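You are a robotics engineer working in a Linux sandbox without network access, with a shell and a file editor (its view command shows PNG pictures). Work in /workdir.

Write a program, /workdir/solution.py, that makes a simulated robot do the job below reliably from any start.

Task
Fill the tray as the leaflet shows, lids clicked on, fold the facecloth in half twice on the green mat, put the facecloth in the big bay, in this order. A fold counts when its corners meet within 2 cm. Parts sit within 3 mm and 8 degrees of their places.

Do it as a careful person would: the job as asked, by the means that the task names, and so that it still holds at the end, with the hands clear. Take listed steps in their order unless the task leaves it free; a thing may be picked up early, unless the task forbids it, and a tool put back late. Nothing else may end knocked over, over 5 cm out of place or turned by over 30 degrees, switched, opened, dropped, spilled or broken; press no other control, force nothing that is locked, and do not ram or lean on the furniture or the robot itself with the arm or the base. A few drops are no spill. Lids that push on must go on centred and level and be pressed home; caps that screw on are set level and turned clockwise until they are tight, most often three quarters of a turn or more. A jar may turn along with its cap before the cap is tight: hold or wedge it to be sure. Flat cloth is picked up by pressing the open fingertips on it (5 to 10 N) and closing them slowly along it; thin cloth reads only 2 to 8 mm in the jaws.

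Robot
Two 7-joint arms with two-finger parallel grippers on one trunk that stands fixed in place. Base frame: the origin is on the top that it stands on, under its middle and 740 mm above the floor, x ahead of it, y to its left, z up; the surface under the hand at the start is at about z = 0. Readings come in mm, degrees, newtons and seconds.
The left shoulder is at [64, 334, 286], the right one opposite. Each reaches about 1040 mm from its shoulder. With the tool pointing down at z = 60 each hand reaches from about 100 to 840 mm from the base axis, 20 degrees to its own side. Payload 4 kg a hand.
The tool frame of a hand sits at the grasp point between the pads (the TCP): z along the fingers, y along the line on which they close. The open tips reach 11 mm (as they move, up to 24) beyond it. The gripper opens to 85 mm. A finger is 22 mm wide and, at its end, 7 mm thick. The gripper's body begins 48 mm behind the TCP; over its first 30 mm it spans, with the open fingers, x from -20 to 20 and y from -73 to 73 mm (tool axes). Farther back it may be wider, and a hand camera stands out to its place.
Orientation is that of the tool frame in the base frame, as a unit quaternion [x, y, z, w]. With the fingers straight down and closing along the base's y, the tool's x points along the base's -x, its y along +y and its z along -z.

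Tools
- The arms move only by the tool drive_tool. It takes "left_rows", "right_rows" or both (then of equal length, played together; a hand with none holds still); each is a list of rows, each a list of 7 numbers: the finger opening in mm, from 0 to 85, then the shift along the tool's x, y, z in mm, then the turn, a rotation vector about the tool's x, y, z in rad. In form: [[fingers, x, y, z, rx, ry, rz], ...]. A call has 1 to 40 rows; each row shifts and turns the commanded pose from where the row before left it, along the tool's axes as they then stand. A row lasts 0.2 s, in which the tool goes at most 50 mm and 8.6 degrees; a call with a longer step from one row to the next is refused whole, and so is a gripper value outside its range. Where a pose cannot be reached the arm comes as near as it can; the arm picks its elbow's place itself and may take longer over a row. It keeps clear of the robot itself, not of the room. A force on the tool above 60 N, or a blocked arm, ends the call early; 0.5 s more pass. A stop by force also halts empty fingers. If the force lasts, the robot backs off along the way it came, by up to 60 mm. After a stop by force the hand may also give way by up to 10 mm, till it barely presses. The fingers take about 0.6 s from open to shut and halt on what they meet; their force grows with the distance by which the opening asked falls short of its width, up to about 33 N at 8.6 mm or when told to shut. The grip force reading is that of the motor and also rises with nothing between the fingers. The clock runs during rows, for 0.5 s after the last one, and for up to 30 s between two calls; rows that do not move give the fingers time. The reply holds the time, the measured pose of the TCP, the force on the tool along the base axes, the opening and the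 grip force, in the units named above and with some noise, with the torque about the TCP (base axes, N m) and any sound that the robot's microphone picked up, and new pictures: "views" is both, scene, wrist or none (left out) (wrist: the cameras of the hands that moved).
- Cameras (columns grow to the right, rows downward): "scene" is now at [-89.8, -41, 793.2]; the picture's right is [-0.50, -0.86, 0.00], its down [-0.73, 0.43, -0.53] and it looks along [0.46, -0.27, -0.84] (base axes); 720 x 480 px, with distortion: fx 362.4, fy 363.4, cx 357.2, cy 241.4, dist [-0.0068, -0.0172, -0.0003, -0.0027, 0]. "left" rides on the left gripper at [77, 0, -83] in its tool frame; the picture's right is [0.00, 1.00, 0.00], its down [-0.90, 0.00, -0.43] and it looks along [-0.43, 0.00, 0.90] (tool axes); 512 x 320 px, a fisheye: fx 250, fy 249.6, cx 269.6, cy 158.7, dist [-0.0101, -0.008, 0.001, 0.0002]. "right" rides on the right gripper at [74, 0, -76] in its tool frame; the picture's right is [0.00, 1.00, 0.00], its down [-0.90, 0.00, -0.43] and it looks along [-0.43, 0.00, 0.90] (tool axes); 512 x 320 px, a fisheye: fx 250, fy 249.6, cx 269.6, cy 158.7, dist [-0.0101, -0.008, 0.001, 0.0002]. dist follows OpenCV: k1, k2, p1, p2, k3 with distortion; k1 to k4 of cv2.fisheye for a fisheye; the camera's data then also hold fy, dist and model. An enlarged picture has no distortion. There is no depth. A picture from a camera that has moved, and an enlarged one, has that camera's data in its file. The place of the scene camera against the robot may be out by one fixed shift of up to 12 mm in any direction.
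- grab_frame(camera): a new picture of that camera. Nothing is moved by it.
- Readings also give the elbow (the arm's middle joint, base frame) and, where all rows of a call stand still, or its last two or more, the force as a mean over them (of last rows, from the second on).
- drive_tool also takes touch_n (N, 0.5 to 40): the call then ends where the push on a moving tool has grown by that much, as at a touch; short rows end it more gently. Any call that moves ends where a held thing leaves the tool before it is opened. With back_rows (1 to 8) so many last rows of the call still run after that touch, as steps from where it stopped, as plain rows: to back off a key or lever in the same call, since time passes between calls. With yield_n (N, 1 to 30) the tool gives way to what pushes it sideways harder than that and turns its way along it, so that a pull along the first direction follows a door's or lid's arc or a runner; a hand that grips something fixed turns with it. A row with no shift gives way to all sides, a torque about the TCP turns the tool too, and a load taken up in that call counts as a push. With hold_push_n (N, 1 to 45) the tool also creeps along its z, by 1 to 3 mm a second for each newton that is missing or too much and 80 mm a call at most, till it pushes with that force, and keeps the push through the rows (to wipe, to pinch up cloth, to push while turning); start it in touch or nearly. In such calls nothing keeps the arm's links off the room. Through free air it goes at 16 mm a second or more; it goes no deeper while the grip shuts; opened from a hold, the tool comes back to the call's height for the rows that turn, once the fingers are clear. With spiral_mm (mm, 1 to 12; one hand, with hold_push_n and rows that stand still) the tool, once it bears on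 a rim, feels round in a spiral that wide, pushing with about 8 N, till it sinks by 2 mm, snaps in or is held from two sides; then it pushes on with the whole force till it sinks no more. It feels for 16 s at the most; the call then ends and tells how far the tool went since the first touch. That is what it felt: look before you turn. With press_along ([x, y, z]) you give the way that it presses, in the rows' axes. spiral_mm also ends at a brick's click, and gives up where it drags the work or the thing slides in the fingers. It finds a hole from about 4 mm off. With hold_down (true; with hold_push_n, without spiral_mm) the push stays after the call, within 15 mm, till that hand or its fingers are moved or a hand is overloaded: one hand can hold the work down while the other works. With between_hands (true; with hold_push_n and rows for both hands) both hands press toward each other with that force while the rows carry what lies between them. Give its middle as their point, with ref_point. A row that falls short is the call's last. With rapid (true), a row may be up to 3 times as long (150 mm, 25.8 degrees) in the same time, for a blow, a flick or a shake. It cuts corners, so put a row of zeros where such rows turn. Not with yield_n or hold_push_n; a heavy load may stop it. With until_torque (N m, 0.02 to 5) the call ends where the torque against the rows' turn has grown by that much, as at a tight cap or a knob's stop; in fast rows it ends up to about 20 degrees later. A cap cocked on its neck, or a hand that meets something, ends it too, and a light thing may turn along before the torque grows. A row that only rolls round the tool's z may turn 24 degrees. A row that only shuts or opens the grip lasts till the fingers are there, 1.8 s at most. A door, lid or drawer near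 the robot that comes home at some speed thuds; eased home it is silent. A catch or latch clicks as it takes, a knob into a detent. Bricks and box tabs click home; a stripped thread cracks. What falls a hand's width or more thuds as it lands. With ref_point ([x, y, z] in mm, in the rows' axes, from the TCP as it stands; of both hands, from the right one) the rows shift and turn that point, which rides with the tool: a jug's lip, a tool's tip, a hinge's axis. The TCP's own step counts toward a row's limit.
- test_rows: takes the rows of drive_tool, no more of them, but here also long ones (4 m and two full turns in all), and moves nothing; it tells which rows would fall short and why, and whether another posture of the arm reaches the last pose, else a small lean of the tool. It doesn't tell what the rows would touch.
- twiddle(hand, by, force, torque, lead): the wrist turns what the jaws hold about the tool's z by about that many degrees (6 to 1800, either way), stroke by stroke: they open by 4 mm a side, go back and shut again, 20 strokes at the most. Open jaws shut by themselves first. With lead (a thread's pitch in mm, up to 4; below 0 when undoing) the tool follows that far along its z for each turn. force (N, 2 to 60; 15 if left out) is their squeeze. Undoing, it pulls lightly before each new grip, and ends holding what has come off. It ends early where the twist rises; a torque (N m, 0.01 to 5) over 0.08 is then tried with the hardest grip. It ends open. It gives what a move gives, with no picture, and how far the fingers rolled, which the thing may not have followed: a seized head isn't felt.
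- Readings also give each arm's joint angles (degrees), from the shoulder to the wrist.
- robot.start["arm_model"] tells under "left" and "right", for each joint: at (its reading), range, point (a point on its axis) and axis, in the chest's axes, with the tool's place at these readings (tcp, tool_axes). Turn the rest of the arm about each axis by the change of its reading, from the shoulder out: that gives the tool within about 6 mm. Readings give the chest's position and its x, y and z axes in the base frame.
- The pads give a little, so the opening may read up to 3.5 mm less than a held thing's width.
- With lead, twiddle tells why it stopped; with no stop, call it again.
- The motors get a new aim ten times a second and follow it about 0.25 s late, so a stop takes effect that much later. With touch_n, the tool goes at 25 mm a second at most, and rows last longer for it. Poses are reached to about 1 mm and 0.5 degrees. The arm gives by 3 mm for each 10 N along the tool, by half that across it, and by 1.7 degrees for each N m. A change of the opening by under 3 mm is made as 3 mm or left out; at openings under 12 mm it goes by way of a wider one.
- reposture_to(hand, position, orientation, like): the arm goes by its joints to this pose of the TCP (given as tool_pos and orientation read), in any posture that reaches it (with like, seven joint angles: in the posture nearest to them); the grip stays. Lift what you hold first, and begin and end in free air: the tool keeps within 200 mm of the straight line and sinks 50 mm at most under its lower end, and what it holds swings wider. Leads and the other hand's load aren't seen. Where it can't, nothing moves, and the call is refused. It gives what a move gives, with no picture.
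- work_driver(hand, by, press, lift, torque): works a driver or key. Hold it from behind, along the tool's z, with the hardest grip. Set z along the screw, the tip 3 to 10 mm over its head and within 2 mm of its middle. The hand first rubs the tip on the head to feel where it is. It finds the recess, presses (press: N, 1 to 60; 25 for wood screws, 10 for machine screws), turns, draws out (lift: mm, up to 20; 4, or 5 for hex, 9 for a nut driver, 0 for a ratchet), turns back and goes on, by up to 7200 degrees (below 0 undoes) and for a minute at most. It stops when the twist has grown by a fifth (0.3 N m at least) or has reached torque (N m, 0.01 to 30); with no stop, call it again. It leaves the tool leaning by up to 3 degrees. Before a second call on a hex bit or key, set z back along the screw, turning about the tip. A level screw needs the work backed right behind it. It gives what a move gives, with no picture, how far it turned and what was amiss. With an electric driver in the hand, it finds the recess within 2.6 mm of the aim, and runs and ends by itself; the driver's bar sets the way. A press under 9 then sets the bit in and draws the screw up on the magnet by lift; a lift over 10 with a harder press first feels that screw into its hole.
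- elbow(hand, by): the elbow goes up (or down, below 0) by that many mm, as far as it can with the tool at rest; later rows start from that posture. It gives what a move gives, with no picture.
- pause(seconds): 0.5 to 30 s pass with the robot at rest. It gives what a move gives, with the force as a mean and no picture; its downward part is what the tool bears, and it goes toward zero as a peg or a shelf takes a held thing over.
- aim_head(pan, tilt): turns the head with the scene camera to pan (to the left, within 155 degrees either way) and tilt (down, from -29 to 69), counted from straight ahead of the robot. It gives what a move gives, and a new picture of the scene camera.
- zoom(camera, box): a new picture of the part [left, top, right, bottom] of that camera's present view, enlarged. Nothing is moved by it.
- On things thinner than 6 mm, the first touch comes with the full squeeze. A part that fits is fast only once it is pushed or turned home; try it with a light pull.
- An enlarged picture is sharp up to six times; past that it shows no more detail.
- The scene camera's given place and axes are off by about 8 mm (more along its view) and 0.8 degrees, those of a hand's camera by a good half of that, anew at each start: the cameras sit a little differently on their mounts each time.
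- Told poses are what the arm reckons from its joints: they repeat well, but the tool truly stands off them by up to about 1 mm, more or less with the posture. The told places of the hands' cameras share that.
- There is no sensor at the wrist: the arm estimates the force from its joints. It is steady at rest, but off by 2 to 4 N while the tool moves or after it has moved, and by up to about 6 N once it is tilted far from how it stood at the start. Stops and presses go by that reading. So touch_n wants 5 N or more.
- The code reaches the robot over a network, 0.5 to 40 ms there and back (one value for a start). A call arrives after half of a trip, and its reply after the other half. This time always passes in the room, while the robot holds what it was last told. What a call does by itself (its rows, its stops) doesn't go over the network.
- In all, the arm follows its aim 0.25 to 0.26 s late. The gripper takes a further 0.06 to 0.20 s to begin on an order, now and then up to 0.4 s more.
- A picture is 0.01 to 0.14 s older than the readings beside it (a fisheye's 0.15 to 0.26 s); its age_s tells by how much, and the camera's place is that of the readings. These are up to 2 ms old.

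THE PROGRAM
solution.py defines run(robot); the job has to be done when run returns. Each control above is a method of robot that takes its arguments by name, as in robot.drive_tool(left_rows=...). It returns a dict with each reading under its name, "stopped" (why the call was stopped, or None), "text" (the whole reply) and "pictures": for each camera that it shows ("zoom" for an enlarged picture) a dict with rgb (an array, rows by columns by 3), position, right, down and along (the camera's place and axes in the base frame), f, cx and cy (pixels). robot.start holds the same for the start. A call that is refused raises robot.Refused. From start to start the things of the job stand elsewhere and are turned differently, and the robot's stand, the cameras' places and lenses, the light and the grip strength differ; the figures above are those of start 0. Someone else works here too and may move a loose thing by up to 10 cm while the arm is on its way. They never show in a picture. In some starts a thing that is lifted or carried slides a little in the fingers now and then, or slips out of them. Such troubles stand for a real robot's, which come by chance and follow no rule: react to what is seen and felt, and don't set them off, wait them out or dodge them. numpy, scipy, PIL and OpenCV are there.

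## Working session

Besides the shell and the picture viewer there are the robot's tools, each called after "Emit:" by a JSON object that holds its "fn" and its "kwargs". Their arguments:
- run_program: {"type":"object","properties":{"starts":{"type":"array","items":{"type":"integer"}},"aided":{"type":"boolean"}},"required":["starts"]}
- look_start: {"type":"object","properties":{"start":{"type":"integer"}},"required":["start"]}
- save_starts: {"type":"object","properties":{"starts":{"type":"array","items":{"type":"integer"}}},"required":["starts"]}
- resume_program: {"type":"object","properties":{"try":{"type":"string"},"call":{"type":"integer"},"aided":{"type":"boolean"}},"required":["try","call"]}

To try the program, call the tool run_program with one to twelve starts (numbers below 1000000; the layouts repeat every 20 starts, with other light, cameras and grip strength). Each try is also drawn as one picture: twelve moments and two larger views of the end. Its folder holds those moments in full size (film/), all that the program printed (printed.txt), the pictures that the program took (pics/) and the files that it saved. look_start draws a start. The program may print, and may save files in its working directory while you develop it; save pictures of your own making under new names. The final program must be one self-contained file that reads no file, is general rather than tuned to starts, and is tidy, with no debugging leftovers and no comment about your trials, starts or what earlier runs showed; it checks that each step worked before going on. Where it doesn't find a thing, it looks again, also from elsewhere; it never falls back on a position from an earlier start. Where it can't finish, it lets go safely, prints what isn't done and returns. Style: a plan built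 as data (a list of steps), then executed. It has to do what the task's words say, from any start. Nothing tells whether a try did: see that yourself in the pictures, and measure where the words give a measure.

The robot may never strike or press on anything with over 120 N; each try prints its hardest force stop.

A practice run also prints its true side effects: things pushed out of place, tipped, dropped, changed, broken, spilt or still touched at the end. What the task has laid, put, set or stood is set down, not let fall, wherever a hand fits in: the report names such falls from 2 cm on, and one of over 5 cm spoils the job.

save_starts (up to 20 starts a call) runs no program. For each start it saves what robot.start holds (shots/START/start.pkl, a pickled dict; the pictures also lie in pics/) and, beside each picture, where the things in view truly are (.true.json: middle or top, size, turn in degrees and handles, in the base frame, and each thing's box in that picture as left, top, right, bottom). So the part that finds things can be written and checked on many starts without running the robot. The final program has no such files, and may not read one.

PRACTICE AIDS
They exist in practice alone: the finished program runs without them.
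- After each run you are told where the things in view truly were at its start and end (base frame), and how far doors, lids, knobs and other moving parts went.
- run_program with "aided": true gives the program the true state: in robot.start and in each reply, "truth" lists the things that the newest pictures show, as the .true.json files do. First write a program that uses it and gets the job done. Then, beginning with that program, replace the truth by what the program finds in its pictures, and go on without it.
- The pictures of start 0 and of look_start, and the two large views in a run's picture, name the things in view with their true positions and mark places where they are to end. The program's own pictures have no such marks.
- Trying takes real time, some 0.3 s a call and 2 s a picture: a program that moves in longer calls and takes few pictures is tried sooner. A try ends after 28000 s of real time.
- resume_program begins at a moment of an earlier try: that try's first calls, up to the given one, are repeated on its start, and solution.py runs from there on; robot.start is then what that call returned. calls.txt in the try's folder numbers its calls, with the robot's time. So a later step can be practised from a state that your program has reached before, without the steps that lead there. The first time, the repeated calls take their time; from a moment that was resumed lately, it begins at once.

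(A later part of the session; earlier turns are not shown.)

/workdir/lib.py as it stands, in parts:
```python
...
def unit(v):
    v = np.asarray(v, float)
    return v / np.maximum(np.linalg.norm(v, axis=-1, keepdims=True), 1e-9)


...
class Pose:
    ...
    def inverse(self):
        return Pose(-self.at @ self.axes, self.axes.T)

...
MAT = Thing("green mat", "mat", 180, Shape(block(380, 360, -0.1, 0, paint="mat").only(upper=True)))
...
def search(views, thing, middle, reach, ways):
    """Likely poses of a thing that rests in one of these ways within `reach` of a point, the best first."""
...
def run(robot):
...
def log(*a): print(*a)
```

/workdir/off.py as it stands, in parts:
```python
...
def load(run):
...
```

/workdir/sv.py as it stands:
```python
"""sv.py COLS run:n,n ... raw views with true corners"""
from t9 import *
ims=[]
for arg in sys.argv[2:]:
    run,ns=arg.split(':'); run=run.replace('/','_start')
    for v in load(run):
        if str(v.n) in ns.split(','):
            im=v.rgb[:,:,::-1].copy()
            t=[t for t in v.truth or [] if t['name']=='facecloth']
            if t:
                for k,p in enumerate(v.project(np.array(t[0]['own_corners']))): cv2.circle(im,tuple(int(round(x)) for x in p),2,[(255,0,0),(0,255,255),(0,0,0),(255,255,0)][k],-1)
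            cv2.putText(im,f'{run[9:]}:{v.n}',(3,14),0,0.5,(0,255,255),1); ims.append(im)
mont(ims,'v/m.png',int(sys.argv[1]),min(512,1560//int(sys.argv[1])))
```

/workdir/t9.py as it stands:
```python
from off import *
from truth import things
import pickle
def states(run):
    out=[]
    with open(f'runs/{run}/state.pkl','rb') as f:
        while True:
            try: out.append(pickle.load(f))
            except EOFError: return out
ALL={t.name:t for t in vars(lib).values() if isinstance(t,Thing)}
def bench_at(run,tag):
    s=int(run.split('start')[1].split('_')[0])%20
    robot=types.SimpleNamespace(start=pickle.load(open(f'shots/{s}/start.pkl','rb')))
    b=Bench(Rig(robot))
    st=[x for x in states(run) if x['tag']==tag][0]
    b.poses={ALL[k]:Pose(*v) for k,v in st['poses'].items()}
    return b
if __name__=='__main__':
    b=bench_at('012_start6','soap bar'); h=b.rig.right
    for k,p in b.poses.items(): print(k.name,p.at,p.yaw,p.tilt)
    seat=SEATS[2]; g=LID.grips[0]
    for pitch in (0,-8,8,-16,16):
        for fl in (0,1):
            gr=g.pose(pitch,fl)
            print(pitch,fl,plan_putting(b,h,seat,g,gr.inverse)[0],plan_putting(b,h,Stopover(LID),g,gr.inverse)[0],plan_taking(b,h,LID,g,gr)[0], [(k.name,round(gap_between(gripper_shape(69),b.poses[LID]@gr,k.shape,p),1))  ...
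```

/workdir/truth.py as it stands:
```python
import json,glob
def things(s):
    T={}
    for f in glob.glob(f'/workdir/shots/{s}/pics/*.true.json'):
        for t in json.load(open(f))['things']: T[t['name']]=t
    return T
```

```bash
cd /workdir; cat > fi.py <<'EOF'
"""fold 2: pinch geometry, tip at the end, outcome"""
from t9 import *
import re
def T(l):
    m=re.search(r'T(\[\[.*?\]\])',l); return np.array(eval(m[1]),float) if m else None
N=lambda l:int(re.search(r' n(\d+)',l)[1])
pt=lambda l:np.array(re.search(r'\[(.*?)\]',l)[1].split(),float)
rows=[]
for f in sorted(sum((glob.glob(f'runs/{r}*/log.txt') for r in sys.argv[1:]),[])):
    L=[l for l in open(f).read().split('\n') if not l.startswith('   lines')]; run=f.split('/')[1]; vs=None
    for i,l in enumerate(L):
        if not (l.startswith('  corner right') and L[i-1].startswith('  led') and L[i-2].startswith('  corner right') and L[i-3].startswith('  led')): continue
        if vs is None: vs={v.n:v for v in load(run)}; b=bench_at(run,'stage')
        j=max(k for k in range(i) if L[k].startswith('  led') and len(re.findall(r'\b[lr](\d):(\d+)',L[k]))==2 and int(re.findall(r'\b[lr](\d):(\d+)',L[k])[0][1])<50); g=re.findall(r'\b[lr](\d):(\d+)',L[j])
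        tl,tr=int(g[0][0]),int(g[1][0]); bl=(2*tl-tr)%4; br=(2*tr-tl)%4
        p=max(k for k in range(i) if L[k].startswith('  pinch'))
        c0=next(T(L[k]) for k in range(p-1,0,-1) if T(L[k]) is not None); cp=T(L[p]); h1=T(L[i-2]); h=T(l)
        c1=next((T(L[k]) for k in range(i+1,len(L)) if T(L[k]) is not None),None)
        if c1 is None or N(l) not in vs: continue
        x=unit((c0[br]-c0[bl])*[1,1,0]); R=np.array([x,[-x[1],x[0],0],[0,0,1]])
        v=vs[N(l)]; tip=b.poses[MAT].inverse@(v.tool@[0,0,24]); P=np.append(pt(L[p]),0)
        F=lambda a,n=2:' '.join('%3.0f'%q for q in (R@a)[:n])
        rows.append(((R@(c1[br]-tip))[0],f"{run[:3]} {run[9:]} p-BR {F(P-c0[br])} p-TR {F(P-c0[tr],1)} t {float(L[p-1].split()[1]):4.1f} w {re.search(r' w (\S+)',L[p])[1]:>4} w2 {re.search(r'\(([\d.]+),',L[i-1])[1]:>4} | pinch mv BR {F(cp[br]-c0[br],3)} TR {F(cp[tr]-c0[tr],3)} | BLmv {F(h1[bl]-c0[bl],1)} {F(c1[bl]-c0[bl])} tip {F(tip-c1[bl],3)} | held BR {F(h[br]-tip,1)} TR {F(h[tr]-tip,1)} | end BR {F(c1[br]-tip,1)} TR {F(c1[tr]-tip,1)} z {c1[br,2]:.0f} n{v.n}"))
for _,r in sorted(rows): print(r)
EOF
python3 fi.py 029 032 033 034 035; grep -c LOST /dev/null; python3 cl.py $(ls runs | grep ^035) | grep -o "S-1 PL[^|]*" | cut -c1-110
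```

```text
029 101 p-BR   4 -58 p-TR  16 t  0.7 w  8.4 w2  8.4 | pinch mv BR -13 -23   0 TR -10  -8  20 | BLmv   3   2   1 tip  48 -60  31 | held BR  31 TR -10 | end BR -57 TR -66 z 26 n188
035 172 p-BR   3 -60 p-TR   2 t  0.5 w  7.5 w2  7.5 | pinch mv BR -10 -18   5 TR -21  -9   5 | BLmv   4   3   2 tip  56 -62  32 | held BR  28 TR  17 | end BR -56 TR -71 z 24 n198
032 132 p-BR   2 -57 p-TR  15 t  0.2 w  7.9 w2  7.9 | pinch mv BR -26  -8   2 TR -16 -10  12 | BLmv   5   5   0 tip  50 -61  31 | held BR  18 TR  13 | end BR -56 TR -70 z 22 n428
029 105 p-BR   3 -61 p-TR   8 t  1.5 w  8.9 w2  8.9 | pinch mv BR -13 -20  -1 TR -18  -6   2 | BLmv   0   0   0 tip  51 -62  31 | held BR  27 TR  17 | end BR -55 TR -59 z 20 n118
029 107 p-BR   3 -58 p-TR  15 t  0.1 w  8.5 w2  8.0 | pinch mv BR -14 -29   4 TR  -8  -3  12 | BLmv   3   1   0 tip  47 -61  31 | held BR  31 TR  -8 | end BR -55 TR -69 z 20 n119
029 110 p-BR   4 -62 p-TR   7 t  0.9 w  8.1 w2  8.1 | pinch mv BR  -5 -23   4 TR -15  -9  29 | BLmv   1   0   1 tip  44 -54  31 | held BR  35 TR   2 | end BR -54 TR -64 z 21 n150
035 177 p-BR   3 -59 p-TR  12 t  1.0 w  7.7 w2  7.7 | pinch mv BR  -8 -19   7 TR  -7  -8   0 | BLmv   3   2   1 tip  48 -61  31 | held BR  30 TR  17 | end BR -54 TR -63 z 19 n177
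032 136 p-BR   4 -59 p-TR  11 t  0.1 w  7.6 w2  7.6 | pinch mv BR  -6 -21   1 TR  -5  -9  -5 | BLmv   2   0   0 tip  51 -57  31 | held BR  34 TR  26 | end BR -53 TR -62 z 21 n367
033 144 p-BR   4 -57 p-TR   8 t  0.3 w  9.2 w2  9.2 | pinch mv BR -17 -17   8 TR -20 -12  24 | BLmv   5   5   1 tip  46 -60  31 | held BR  22 TR  14 | end BR -51 TR -62 z 20 n178
029 102 p-BR   3 -58 p-TR  19 t  0.5 w  8.4 w2  8.1 | pinch mv BR -19 -28  12 TR  -5  -4   7 | BLmv   2   2  -1 tip  55 -56  31 | held BR  32 TR  11 | end BR -50 TR -53 z 20 n118
032 140 p-BR   3 -58 p-TR   9 t  0.4 w  8.4 w2  8.4 | pinch mv BR -18 -18  11 TR -16 -12  18 | BLmv   3   2   0 tip  51 -69  31 | held BR  18 TR  13 | end BR -49 TR -63 z 24 n562
032 135 p-BR   3 -59 p-TR  18 t -0.1 w  8.1 w2  7.3 | pinch mv BR  -7 -20  -2 TR  -8  -6  12 | BLmv   4   4   0 tip  43 -77  31 | held BR  21 TR -16 | end BR -47 TR -54 z 28 n442
032 138 p-BR   1 -59 p-TR  16 t  0.6 w  6.3 w2  6.3 | pinch mv BR -13 -24  22 TR -17  -9  29 | BLmv   2   2   1 tip  42 -70  30 | held BR  25 TR -10 | end BR -45 TR -57 z 21 n414
035 180 p-BR   7 -59 p-TR  20 t  0.9 w  7.2 w2  6.5 | pinch mv BR  -4 -22  -2 TR -21   2  15 | BLmv   3   3   0 tip  44 -67  31 | held BR  30 TR -16 | end BR -44 TR -53 z 20 n121
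032 143 p-BR   3 -58 p-TR  16 t  0.5 w  7.0 w2  6.7 | pinch mv BR  -8 -19  -1 TR -14  -2  16 | BLmv   4   4   1 tip  48 -68  29 | held BR  31 TR -21 | end BR -44 TR -55 z 20 n533
032 142 p-BR   4 -60 p-TR  12 t  0.8 w  9.2 w2  8.9 | pinch mv BR -11 -19  12 TR -14  -7  19 | BLmv   2   1   0 tip  48 -61  31 | held BR  28 TR  18 | end BR -42 TR -55 z 19 n717
029 104 p-BR   3 -58 p-TR  16 t  0.5 w  7.6 w2  7.6 | pinch mv BR -10 -20   0 TR  -3 -13  15 | BLmv   1   1   1 tip  43 -64  29 | held BR  27 TR  14 | end BR -42 TR -49 z 23 n160
029 117 p-BR   3 -58 p-TR  14 t  0.6 w  7.6 w2  7.6 | pinch mv BR  -9 -21   3 TR  -6 -10  10 | BLmv   4   2   0 tip  49 -58  31 | held BR  29 TR  17 | end BR -41 TR -50 z 20 n118
033 155 p-BR   5 -66 p-TR   3 t  0.5 w  7.0 w2  7.0 | pinch mv BR -14 -17  18 TR -15 -14  19 | BLmv   5   5   1 tip  48 -60  32 | held BR  19 TR  17 | end BR -40 TR -62 z 22 n145
029 115 p-BR   6 -56 p-TR   7 t  0.6 w  8.3 w2  8.0 | pinch mv BR -15 -23   7 TR -23 -11  11 | BLmv   1   1  -0 tip  56 -60  31 | held BR  19 TR  13 | end BR -40 TR -57 z 30 n118
033 149 p-BR   8 -54 p-TR   5 t  0.5 w  7.0 w2  7.0 | pinch mv BR -17 -11   4 TR -24  -9  17 | BLmv   3   3   1 tip  52 -54  31 | held BR  18 TR  14 | end BR -40 TR -61 z 21 n145
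035 181 p-BR   4 -60 p-TR  21 t  0.2 w  8.9 w2  6.7 | pinch mv BR  -7 -14  -7 TR  -8  -1  13 | BLmv   3   3   0 tip  47 -61  31 | held BR  31 TR -13 | end BR -39 TR -49 z 20 n122
033 154 p-BR   5 -59 p-TR   4 t  0.3 w  8.4 w2  8.0 | pinch mv BR -17 -13   9 TR -15 -13   9 | BLmv   2   2   1 tip  53 -51  30 | held BR  17 TR  16 | end BR -39 TR -58 z 21 n145
033 153 p-BR   3 -59 p-TR   2 t  0.5 w  8.4 w2  8.1 | pinch mv BR -10 -17  14 TR -22 -14  37 | BLmv   2   2   1 tip  49 -54  31 | held BR  27 TR  21 | end BR -38 TR -57 z 20 n145
033 148 p-BR   2 -62 p-TR   2 t  0.3 w  8.3 w2  8.0 | pinch mv BR -13 -14  18 TR -16 -10  23 | BLmv   2   2   1 tip  47 -57  31 | held BR  25 TR  18 | end BR -38 TR -56 z 21 n144
035 173 p-BR   3 -61 p-TR  13 t  0.6 w 10.9 w2 10.1 | pinch mv BR  -7 -20   0 TR -12  -7  22 | BLmv   3   4  -0 tip  45 -62  31 | held BR  28 TR   5 | end BR -38 TR -50 z 24 n157
032 140 p-BR   3 -64 p-TR   1 t  0.2 w  8.1 w2  7.6 | pinch mv BR -23  -7  14 TR -27  -2   3 | BLmv   3   3   2 tip  52 -58  30 | held BR  16 TR  15 | end BR -37 TR -64 z 26 n407
033 152 p-BR   5 -58 p-TR  12 t  0.4 w  9.3 w2  8.7 | pinch mv BR -14 -13   9 TR -20  -4  18 | BLmv   4   3   1 tip  43 -56  31 | held BR  24 TR  10 | end BR -36 TR -46 z 24 n147
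029 112 p-BR   4 -60 p-TR  18 t  0.6 w  8.1 w2  6.8 | pinch mv BR  -8 -18   0 TR -12   0  10 | BLmv   4   3  -0 tip  45 -57  31 | held BR  26 TR -17 | end BR -35 TR -50 z 25 n212
033 146 p-BR   6 -65 p-TR   5 t  0.4 w  7.7 w2  7.7 | pinch mv BR  -5 -19   4 TR -13 -14  28 | BLmv   4   3   2 tip  50 -55  30 | held BR  26 TR  15 | end BR -34 TR -54 z 21 n145
033 145 p-BR   8 -56 p-TR  12 t  0.4 w  7.5 w2  6.4 | pinch mv BR  -6 -15  -2 TR  -9  -9  19 | BLmv   2   2   1 tip  50 -43  31 | held BR  33 TR -10 | end BR -30 TR -44 z 19 n177
033 150 p-BR  14 -114 p-TR   0 t  5.2 w  8.8 w2  8.4 | pinch mv BR  10  -3   1 TR -14 -16  13 | BLmv   1   0  -3 tip  51 -68  32 | held BR  28 TR -46 | end BR  -6 TR -55 z 3 n195
033 151 p-BR   4 -59 p-TR   9 t  0.5 w  8.5 w2  8.5 | pinch mv BR -11 -27  -2 TR  -6 -16  -3 | BLmv   3   2   1 tip  48 -56  30 | held BR  35 TR  22 | end BR  16 TR -16 z 39 n145
0
S-1 PL w4.4 1:18 PR w4.4 2:11 > > > 
S-1 PL w6.1 1:19 PR w8.5 2:10 > > > 
S-1 PL w4.4 1:20 PR w4.4 2:17 > > > > > GAP 6 64.5 true [9 57 288 291 296 299] n174 PL w11.2 1:68 PR w7.1 3:12
S-1 PL w4.5 3:15 PR w4.5 0:9 > > > > > GAP 6 7.72 true [9 10 287 294 297 303] n149 PR w10.9 1:55 > > GAP 12 17
S-1 PL w5.9 1:15 PR w4.0 2:3 > > > > > GAP 6 15.7 true [18 18 276 284 294 302] n113 PL w8.7 1:110 PR w5.9 2:11
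S-1 PL w4.4 1:12 PR w4.8 2:11 > > > > > GAP 6 16.5 true [18 20 279 288 293 303] n113 GAP 6 16.5 true [18 20 27
S-1 PL w4.4 2:13 PR w3.6 3:8 > > > > > GAP 6 16.0 true [17 19 280 288 297 305] n214 PL w4.4 2:109 PR w5.2 3:11
S-1 PL w6.7 1:14 PR w7.6 2:13 > > > > > GAP 6 13.5 true [12 19 282 293 294 304] n113 PL w7.6 1:114 PR w6.7 2:1
S-1 PL w5.9 1:13 PR w4.5 2:9 > > > > > GAP 6 9.0 true [9 11 287 292 296 301] n168 PR w7.7 3:52 > > GAP 12 21.3
S-1 PL w6.7 1:15 PR w4.1 2:12 > > > > > GAP 6 18.51 true [17 22 274 284 296 305] n113 PL w7.8 1:112 PR w5.5 3:
S-1 PL w4.3 1:16 PR w4.3 2:9 > > > > > GAP 6 14.15 true [16 16 280 291 294 304] n113 PR w7.2 3:51 > > GAP 12 2
S-1 PL w4.3 2:10 PR w4.1 3:6 > > > > > GAP 6 17.5 true [16 25 275 286 290 302] n226 GAP 6 17.5 true [16 25 275
S-1 PL w4.8 1:10 PR w4.3 2:15 > > > > > GAP 6 15.5 true [6 17 279 285 296 302] n114 PR w8.9 3:56 > > GAP 12 13
S-1 PL w4.8 0:9 PR w4.3 3:16 > > > > > GAP 6 11.0 true [11 15 281 285 296 300] n247 if time.time()-T0>CAP[0]: 
S-1 PL w5.1 1:14 PR w4.3 2:8 > > > 
S-1 PL w10.0 1:15 PR w3.5 2:15 > > > 
S-1 PL w4.3 1:21 PR w3.5 2:15 > > > 
S-1 PL w4.1 1:21 PR w4.1 2:10 > > > 
S-1 PL w6.1 1:12 PR w7.2 2:13 > > > > > GAP 6 15.5 true [11 18 287 293 294 300] n113 PL w4.7 1:107 PR w4.7 2:1
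S-1 PL w4.3 2:11 PR w4.0 3:15 > > > > > GAP 6 12.5 true [10 15 290 293 297 301] n224 PL w4.7 2:109 PR w6.8 3:1
```

```bash
cd /workdir; grep -n "stage\|corner\|pinch\|led\|touch\|see" runs/035_start172/log.txt | cut -c1-215 | sed -n 33,75p
```

```text
47:  see area 0.73 (-130,-7|0.9) (-128,220|0.4) (176,205|0.7) (170,-7|0.9) n86 T[[-121,216,3],[-126,-10,3],[169,-7,3],[170,191,24]] D[226 295 199 293] open 0.74 top 27.0 
48:stage 0 -1 None [88. 33. 35. 49. -19. 102. -107.] [-20. 15. 8. 97. -2. 68. 13.]
49:  touch 1.52 1.6
50:  pinch left [-114.1 -7.2] way 91 face 1 lean 2 z 3.9 w 4.4 n89 T[[-122,215,3],[-127,21,1],[168,-7,3],[169,191,24]] D[195 296 200 292] open 0.71 top 27.0 l1:18
51:  touch 2.04 1.8
52:  pinch right [153.9 -7.1] way 87 face -2 lean 12 z 4.7 w 4.4 n92 T[[-122,215,3],[-127,21,1],[166,34,1],[169,189,23]] D[195 293 156 293] open 0.67 top 27.0 l1:18 r2:11
53:  led (4.4, 1) (4.4, 2) n93 T[[-129,140,24],[-124,151,264],[165,161,274],[166,172,20]] D[240 290 254 296] open 0.13 top 290.0 l1:19 r2:11
54:  led (4.4, 0) (4.4, 0) n94 T[[-130,159,6],[-122,-36,118],[166,-24,129],[164,163,9]] D[225 288 223 294] open 0.68 top 146.0 l1:19 r2:11
55:  corner left [-130.5 164.8] n95 T[[-130,159,6],[-122,-36,118],[166,-24,129],[164,163,9]] D[225 288 223 294] open 0.68 top 146.0 l1:19 r2:11
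56:  corner right [154. 173.] n96 T[[-130,159,6],[-122,-36,117],[166,-24,129],[164,163,9]] D[225 288 223 294] open 0.68 top 146.0 l1:20 r2:11
57:  led (4.4, 1) (4.4, 1) n97 T[[-130,159,6],[-124,-37,68],[166,-24,77],[164,163,9]] D[206 290 199 294] open 0.68 top 94.0 l1:20 r2:11
59:  see area 0.71 (-128,-50|1.0) (-134,162|0.9) (165,165|1.0) (179,-55|0.9) n104 T[[-130,159,6],[-118,38,9],[176,22,16],[164,163,9]] D[122 295 142 295] open 0.72 top 21.0 
60:stage 0 1 None [87. 33. 32. 48. -17. 102. -108.] [-30. 16. -7. 96. 2. 68. 7.]
61:  touch 2.0 3.9
62:  pinch left [-116.7 148.8] way -86 face 4 lean 0 z 3.3 w 4.4 n107 T[[-127,120,1],[-118,39,9],[175,22,16],[162,165,9]] D[81 294 143 292] open 0.68 top 21.0 l0:19
63:  touch 2.23 1.9
64:  pinch right [148.8 151.] way -90 face -0 lean 8 z 4.3 w 4.4 n110 T[[-127,120,2],[-118,39,9],[175,26,16],[162,127,2]] D[81 293 103 289] open 0.63 top 21.0 l0:18 r3:20
65:  led (4.4, 1) (4.4, 2) n111 T[[-126,-5,247],[-126,-29,12],[171,-39,12],[167,-2,249]] D[236 296 240 293] open 0.15 top 276.0 l0:21 r3:21
66:  led (4.4, 1) (4.4, 1) n112 T[[-125,188,67],[-126,-10,9],[170,-12,3],[167,190,67]] D[206 296 211 292] open 0.73 top 93.0 l0:21 r3:21
67:  see area 0.76 (-128,-8|0.9) (-129,226|0.5) (168,215|0.5) (170,-12|0.9) n118 T[[-124,221,4],[-126,-10,9],[170,-12,3],[163,213,9]] D[231 296 224 287] open 0.78 top 31.0 
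68:stage 0 -1 None [86. 33. 30. 49. -16. 101. -108.] [-23. 15. 3. 97. -1. 68. 11.]
69:  touch 1.62 2.0
70:  pinch left [-112.4 -7.9] way 91 face 1 lean 2 z 3.6 w 6.1 n121 T[[-124,221,4],[-127,20,2],[167,-13,3],[163,213,8]] D[201 296 226 287] open 0.74 top 32.0 l1:19
71:  touch 2.04 -0.3
72:  pinch right [154.1 -12.4] way 90 face -0 lean 12 z 4.4 w 8.5 n124 T[[-124,221,4],[-127,20,2],[164,28,7],[164,210,7]] D[201 291 182 287] open 0.69 top 32.0 l1:20 r2:10
73:  led (4.4, 1) (8.5, 3) n125 T[[-130,146,23],[-125,152,263],[164,161,278],[166,167,18]] D[240 289 260 297] open 0.11 top 292.0 l1:19 r2:11
74:  led (4.4, 0) (8.5, 1) n126 T[[-133,154,7],[-122,-36,118],[162,-25,135],[162,162,9]] D[220 285 225 295] open 0.68 top 149.0 l1:20 r2:10
75:  led (4.4, 0) (8.5, 0) n127 T[[-133,154,7],[-123,-36,69],[163,-24,83],[162,162,9]] D[201 286 200 295] open 0.68 top 98.0 l1:19 r2:10
76:  see area 0.73 (-126,-54|0.9) (-137,156|0.9) (162,166|0.9) (184,5|0.0) (182,-60|0.8) n133 T[[-133,153,6],[-110,37,9],[181,11,13],[161,162,9]] D[118 293 153 294] open 0.73 top 24.0 
77:stage 0 1 None [84. 33. 25. 47. -14. 102. -110.] [-13. 15. 16. 97. -4. 68. 14.]
78:  touch 2.01 1.9
79:  pinch left [-119.9 143.2] way -86 face 4 lean 0 z 3.1 w 4.4 n136 T[[-129,113,1],[-110,38,9],[181,13,13],[158,165,9]] D[78 292 154 292] open 0.69 top 24.0 l0:18
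80:  touch 2.44 0.6
81:  pinch right [146.7 151.3] way -89 face 2 lean 8 z 3.9 w 4.4 n139 T[[-129,113,2],[-110,37,9],[180,16,13],[160,127,2]] D[79 291 113 289] open 0.63 top 24.0 l0:18 r3:20
82:  led (4.4, 0) (4.4, 2) n140 T[[-125,-5,247],[-126,-33,15],[169,-31,12],[166,0,249]] D[234 296 239 291] open 0.15 top 278.0 l0:21 r3:21
83:  led (4.4, 1) (4.4, 0) n141 T[[-127,188,65],[-124,-8,8],[170,-12,3],[165,191,67]] D[204 294 212 292] open 0.73 top 93.0 l0:21 r3:21
85:  see area 0.75 (-127,-8|0.9) (-132,208|0.4) (154,223|0.6) (170,-11|0.9) n148 T[[-132,205,4],[-124,-8,8],[171,-11,3],[154,221,4]] D[214 295 232 287] open 0.78 top 32.0 
86:stage 0 -1 None [84. 33. 25. 48. -14. 102. -110.] [-29. 16. -5. 96. 1. 68. 9.]
87:  touch 1.42 1.7
88:  pinch left [-110.9 -7.8] way 93 face 2 lean 2 z 3.6 w 4.4 n151 T[[-132,204,3],[-127,21,2],[166,-12,3],[154,221,4]] D[183 295 234 287] open 0.74 top 32.0 l1:20
89:  touch 2.62 1.2
90:  pinch right [154.1 -12.2] way 93 face 3 lean 12 z 4.8 w 4.4 n154 T[[-132,204,3],[-127,20,2],[165,20,1],[154,221,4]] D[184 292 201 287] open 0.7 top 34.0 l1:21 r2:17
91:  led (4.4, 1) (4.1, 2) n155 T[[-128,142,22],[-127,152,263],[169,156,263],[169,153,21]] D[241 296 242 297] open 0.11 top 289.0 l1:21 r2:20
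```

```bash
cd /workdir; python3 cl.py 035_start174 035_start176 035_start178 035_start179 035_start177 035_start173 | cut -c1-330; cat ff.py | head -40
```

```text
== 035_start174 
 see31 .24 S0 PL w8.4 0:29 > >  | see38 .47 PR w5.9 2:19 > > 
 see49 .45 PL w7.8 0:55 > >short13short13 lay308 >  | see60 .39 PL w5.9 3:6 > >short41short42 lay250 > 
 see73 .74 S1 PL w6.5 0:22 PR w4.0 3:19 > >  | see87 .68 S-1 PL w5.9 1:15 PR w4.0 2:3 > > > > > GAP 6 15.7 true [18 18 276 284 294 302] n113 PL w8.7 1:110 PR w5.9 2:116 > > GAP 6 18.55 true [14 23 291 292 296 299] n128 
 see132 .51 S0 PR w8.1 3:19  | see142 .52 PL w7.8 1:14 > > 
 see149 .38 PR w7.1 2:84 > >  | see161 .28 PL w12.1 0:47 > >short44short44 lay245 > 
 see172 .27 > >  | see177 .25 
 see183 .28 S0 PL w7.8 1:24 > >  | see190 .32 PR w10.5 3:78 > > 
 see202 .19  | see209 .2 S0 PL w7.1 3:36 if time.time()-T0>CAP[0]: raise TimeoutError TimeoutError
== 035_start176 
 see31 .24 S0 PL w12.4 0:52 > >  | see38 .56 PR w6.7 2:18 > > 
 see49 .6 PL w6.3 0:88 > > lay333 >  | see60 .37 PL w7.6 3:20 > >short40short40 lay253 > 
 see72 .69 S1 PL w4.4 0:30 PR w4.4 3:26 > >  | see87 .72 S-1 PL w6.7 1:14 PR w7.6 2:13 > > > > > GAP 6 13.5 true [12 19 282 293 294 304] n113 PL w7.6 1:114 PR w6.7 2:117 > > GAP 6 19.0 true [13 23 286 293 296 304] n128 
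 see132 .53 S0 PR w8.4 2:8  | see143 .52 PL w4.0 1:26 > > 
 see150 .57 PR w12.8 3:27 > >  | see161 .45 PL w4.8 2:58 > >short15short17 lay302 > 
 see172 .52 PL w8.0 2:20 > >short42short42 lay250 >  | see184 .57 S1 PL w4.4 1:32 PR w8.4 3:11 > > 
 see199 .41 S0 PR w6.3 2:20 > >  | see207 .38 PL w8.4 0:38 > >short14short15 lay304 > 
 see218 .42 PL w10.5 1:6 > >short44short45 lay244 if time.time()-T0>CAP[0]: raise TimeoutError TimeoutError
== 035_start178 
 see31 .21 S0 PL w4.4 0:32 > >  | see38 .35 PR w3.6 2:17 > > 
 see49 .35 PL w12.1 3:67 > >short44short43 lay247 >  | see60 .3 > > 
 see65 .38 PL w8.8 3:75 > >short42short41 lay251 >  | see76 .31 > > 
 see86 .44 S0 PR w4.1 0:18 > >  | see94 .39 PL w6.8 2:33 > >short12short11 lay310 > 
 see105 .4 PL w10.0 3:14 > >short59short57 lay218 >  | see118 .35 S0 PR w4.4 1:34 > > 
 see127 .31 PL w6.5 1:45 > >short48short48 lay237 >  | see138 .38 > > 
 see143 .35 PL w12.1 1:114 > >short75short74 lay185 >  | see154 .39 PL w6.8 2:21 > >short84short87 lay162 > 
 see167 .34 S0 PL w3.2 1:36 > >  | see174 .53 PR w4.1 2:22 if time.time()-T0>CAP[0]: raise TimeoutError TimeoutError
== 035_start179 
 see31 .24 S0 PL w4.4 0:53 > >  | see38 .46 PR w4.4 2:27 > > 
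 see49 .45 PL w5.9 0:72 > > lay334 >  | see60 .37 PL w6.7 1:21 > >short53short53 lay228 > 
 see72 .73 S1 PL w6.3 0:24 PR w7.8 3:16 > >  | see87 .76 S-1 PL w6.7 1:15 PR w4.1 2:12 > > > > > GAP 6 18.51 true [17 22 274 284 296 305] n113 PL w7.8 1:112 PR w5.5 3:118 > > GAP 6 13.5 true [13 19 284 294 295 305] n128 
 see132 .51 S0 PR w7.0 2:10 > >  | see140 .28 PL w8.9 1:120 > >short78short78 lay177 > 
 see151 .3 PL w8.9 1:37 > >short78short76 lay180 >  | see164 .41 S0 PR w5.5 0:17 > > 
 see173 .34 PL w8.1 2:22 > >short74short74 lay186 >  | see184 .38 PL w6.7 3:19 > >short48short47 lay239 > 
 see197 .61 S1 PL w7.0 2:25  | see205 .59 PR w4.1 1:15 > > 
 see214 .48 PL w4.4 3:61 > > lay334 >  | see225 .34 PL w7.0 2:21 > >short43short45 lay245 if time.time()-T0>CAP[0]: raise TimeoutError TimeoutError
== 035_start177 
 see32 .23 S0 PL w2.8 0:55 > >  | see39 .38 PR w7.7 2:14 > > 
 see50 .44 PL w7.3 0:85 > > lay330 >  | see61 .33 > > 
 see66 .41 PL w6.6 0:81 > > lay333 >  | see77 .31 > > 
 see86 .43 S0 PL w4.5 0:16 > >  | see93 .53 PR w4.5 2:29 > > 
 see104 .48 PL w5.9 0:85 > > lay325 >  | see115 .36 PL w6.3 1:19 > >short52short53 lay229 > 
 see127 .7 S1 PL w6.3 0:21 PR w4.5 3:20 > >  | see142 .73 S-1 PL w5.9 1:13 PR w4.5 2:9 > > > > > GAP 6 9.0 true [9 11 287 292 296 301] n168 PR w7.7 3:52 > > GAP 12 21.3 true [7 7 10 11 12 17] n184 PR w10.5 1:131 > > GAP 12 20.08 true [6 6 9 12 13 18] n196 PR w10.8 3:132 > > GAP 12 19.21 true [6 7 8 13 14 16] n208 PR w7.7 3:98 > 
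 see223 .22 S0 PL w4.5 1:95 > >  | see230 .42 PR w8.4 3:27 if time.time()-T0>CAP[0]: raise TimeoutError TimeoutError
== 035_start173 
 see31 .23 S0 PL w7.3 0:48 > >  | see38 .46 PR w6.7 2:14 > > 
 see49 .47 PL w4.8 0:53 > > lay331 >  | see60 .36 PL w6.7 3:19 > >short51short54 lay229 > 
 see73 .39 S0 PR w4.5 0:16 > >  | see82 .33 PL w13.2 1:45 > >short27short27 lay279 > 
 see93 .29 PL w3.9 3:31 > >short68short67 lay198 >  | see106 .6 S1 PL w4.5 2:21 PR w3.6 1:17 > >short27short27 > 
 see123 .74 S-1 PL w4.5 3:15 PR w4.5 0:9 > > > > > GAP 6 7.72 true [9 10 287 294 297 303] n149 PR w10.9 1:55 > > GAP 12 17.44 true [2 8 8 9 13 15] n164 PR w3.6 1:98 > >  | see179 .28 S0 PL w0.0 3:36 
 see187 .28 PL w0.0 3:39  | see195 .29 PL w4.5 0:33 >short7 > 
 see202 .43 PR w7.6 2:19 > >  | see213 .43 PL w5.3 0:86 > > lay332 > if time.time()-T0>CAP[0]: raise TimeoutError TimeoutError
"""open_cloth attempts"""
import sys,re,glob,numpy as np
rows=[]
for f in sorted(sum((glob.glob(f'runs/{r}*/log.txt') for r in sys.argv[1:]),[])):
    L=open(f).read().split('\n'); st=[i for i,l in enumerate(L) if l.startswith('stage')]; first=True
    for a,b in zip(st,st[1:]):
        lays=[k for k in range(a,b) if L[k].startswith('  lay ')]
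        if len(lays)<2: continue
        def g(k):
            k=max(q for q in range(k) if L[q].startswith('  led')); w=re.findall(r'\(([\d.]+), \d+\)',L[k]); c=re.findall(r'\b[lr](\d):(\d+)',L[k])
            return w,c
        (w1,c1),(w2,c2)=g(lays[-2]),g(lays[-1])
        if len(c2)<2 or len(c1)<2: continue
        sees=[re.search(r'area (\S+)',L[k])[1] for k in range(a,b) if L[k].startswith('  see')]
        rel=lambda c:(int(c[0][0])-int(c[1][0]))%4
        rows.append((float(sees[-1]),f"{f.split('start')[1][:3]}{'*' if first else ' '} R w{w2[1]} d{c2[1][1]} | edge {rel(c1)}:{c1[0][1]} w{w1[0]} s{L[lays[-2]].split()[2][:3]} | L {rel(c2)}:{c2[0][1]} w{w2[0]} s{L[lays[-1]].split()[2][:3]} {' '.join(sees[-3:])}")); first=False
for _,r in sorted(rows): print(r.replace(' 0.',' .'))
```

```bash
cd /workdir; python3 ff.py 034 035; grep -h "n61 \|n77 " runs/035_start177/log.txt | cut -c1-260;  grep -h "n60 \|n76 " runs/035_start178/log.txt | cut -c1-260; python3 sv.py 3 035/177:61,77 035/178:60 035/172:96 035/173:60,73
```

```text
156  R w4.1 d32 | edge 3:39 w7.3 s224 | L 1:3 w6.8 s213 .27 .52 .27
159* R w5.9 d76 | edge 2:63 w7.7 s238 | L 2:33 w2.4 s289 .29 .26 .30
178  R w2.0 d115 | edge 2:112 w11.6 s185 | L 3:20 w6.5 s162 .36 .42 .32
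156* R w5.9 d30 | edge 2:61 w7.6 s173 | L 3:20 w6.5 s254 .28 .32 .33
178  R w4.1 d20 | edge 2:34 w6.5 s310 | L 3:27 w9.2 s218 .42 .42 .34
159  R w3.8 d69 | edge 2:70 w4.9 s169 | L 1:23 w4.5 s184 .22 .30 .35
160* R w6.3 d32 | edge 2:82 w4.3 s260 | L 3:33 w3.6 s239 .37 .34 .35
173* R w4.8 d25 | edge 2:55 w4.5 s331 | L 1:19 w6.4 s229 .48 .37 .39
177* R w7.3 d14 | edge 2:82 w6.3 s330 | L 2:80 w6.3 s333 .42 .34 .42
179  R w5.9 d11 | edge 3:134 w8.1 s177 | L 3:67 w8.5 s180 .30 .30 .42
178* R w3.2 d27 | edge 1:65 w10.9 s247 | L 1:71 w8.3 s251 .38 .31 .44
182  R w4.1 d17 | edge 2:41 w4.1 s335 | L 3:16 w4.1 s235 .43 .53 .54
158* R w4.8 d28 | edge 3:9 w6.0 s270 | L 1:19 w4.4 s221 .47 .34 .55
166* R w6.8 d22 | edge 2:80 w4.9 s296 | L 3:23 w4.2 s229 .44 .39 .57
176  R w7.6 d30 | edge 2:80 w4.4 s302 | L 3:21 w6.1 s250 .48 .54 .57
163* R w3.0 d55 | edge 2:69 w4.1 s308 | L 1:26 w4.1 s189 .34 .47 .61
173  R w4.5 d18 | edge 1:38 w10.9 s279 | L 3:33 w3.9 s198 .36 .29 .62
179  R w4.1 d18 | edge 1:51 w7.0 s186 | L 3:22 w5.9 s239 .37 .41 .62
181  R w4.3 d18 | edge 3:51 w7.7 s216 | L 1:20 w4.1 s227 .39 .53 .64
171  R w4.0 d18 | edge 3:112 w2.5 s324 | L 1:24 w5.8 s209 .44 .64 .65
172* R w4.1 d60 | edge 2:79 w8.5 s307 | L 3:18 w4.4 s272 .32 .42 .65
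175  R w4.4 d19 | edge 2:84 w3.2 s333 | L 3:22 w3.6 s225 .59 .34 .66
183* R w4.0 d20 | edge 2:83 w4.7 s334 | L 3:34 w4.3 s248 .58 .36 .68
176* R w4.0 d20 | edge 2:86 w6.1 s333 | L 3:27 w6.1 s253 .64 .37 .69
177  R w3.8 d35 | edge 2:83 w4.9 s325 | L 3:20 w5.9 s229 .50 .36 .69
181* R w4.1 d19 | edge 2:57 w6.0 s334 | L 3:33 w4.3 s251 .62 .36 .69
157* R w4.5 d19 | edge 2:95 w4.9 s333 | L 3:30 w5.9 s268 .60 .44 .70
169* R w3.9 d20 | edge 2:79 w4.4 s334 | L 3:23 w4.4 s238 .58 .37 .71
180  R w4.1 d21 | edge 2:71 w3.6 s316 | L 3:33 w4.1 s244 .39 .40 .71
182* R w4.1 d21 | edge 2:86 w4.3 s327 | L 3:18 w5.9 s242 .57 .38 .71
183  R w5.8 d22 | edge 2:80 w4.0 s334 | L 3:32 w4.0 s250 .44 .53 .71
162* R w3.6 d19 | edge 2:81 w5.0 s333 | L 3:31 w4.0 s253 .59 .38 .72
175* R w4.0 d32 | edge 2:49 w5.6 s334 | L 3:33 w4.0 s234 .39 .37 .72
161* R w4.0 d35 | edge 2:79 w4.4 s332 | L 3:25 w6.8 s222 .63 .35 .73
168* R w6.5 d21 | edge 2:85 w4.9 s333 | L 3:18 w4.6 s251 .59 .38 .73
171* R w4.0 d20 | edge 2:77 w4.3 s334 | L 3:17 w5.0 s247 .63 .36 .73
180* R w3.6 d31 | edge 2:53 w4.1 s335 | L 3:29 w4.3 s233 .51 .36 .73
174* R w5.9 d19 | edge 2:57 w6.8 s308 | L 3:18 w4.3 s250 .45 .41 .74
179* R w4.1 d34 | edge 2:72 w5.2 s334 | L 3:21 w4.4 s228 .48 .38 .74
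  see area 0.35 (-84,-88|0.4) (-170,14|0.1) (2,47|0.0) (214,-22|0.1) (168,-74|0.2) n61 T[[-163,9,3],[3,50,19],[181,-28,81],[-2,26,2]] D[171 205 207 162] open 0.33 top 98.0 r2:14
  see area 0.34 (-98,-87|0.3) (-176,8|0.0) (-18,37|0.0) (26,42|0.0) (214,-21|0.0) (170,-63|0.0) n77 T[[-171,11,16],[-6,43,26],[184,-28,81],[-3,21,3]] D[169 210 209 169] open 0.31 top 98.0 r2:15
  see area 0.30 (-152,-68|0.0) (-128,-3|0.0) (-109,22|0.0) (152,-24|0.2) (137,-65|0.1) n60 T[[-151,-66,3],[-33,32,3],[124,-31,69],[-80,-46,2]] D[154 182 216 73] open 0.3 top 92.0 r2:26
  see area 0.31 (-168,-54|0.0) (-143,6|0.0) (-115,37|0.0) (-26,61|0.0) (152,-28|0.2) n76 T[[-167,-51,5],[-29,65,4],[126,-35,71],[-80,-33,2]] D[181 196 217 90] open 0.31 top 92.0 r2:27
```

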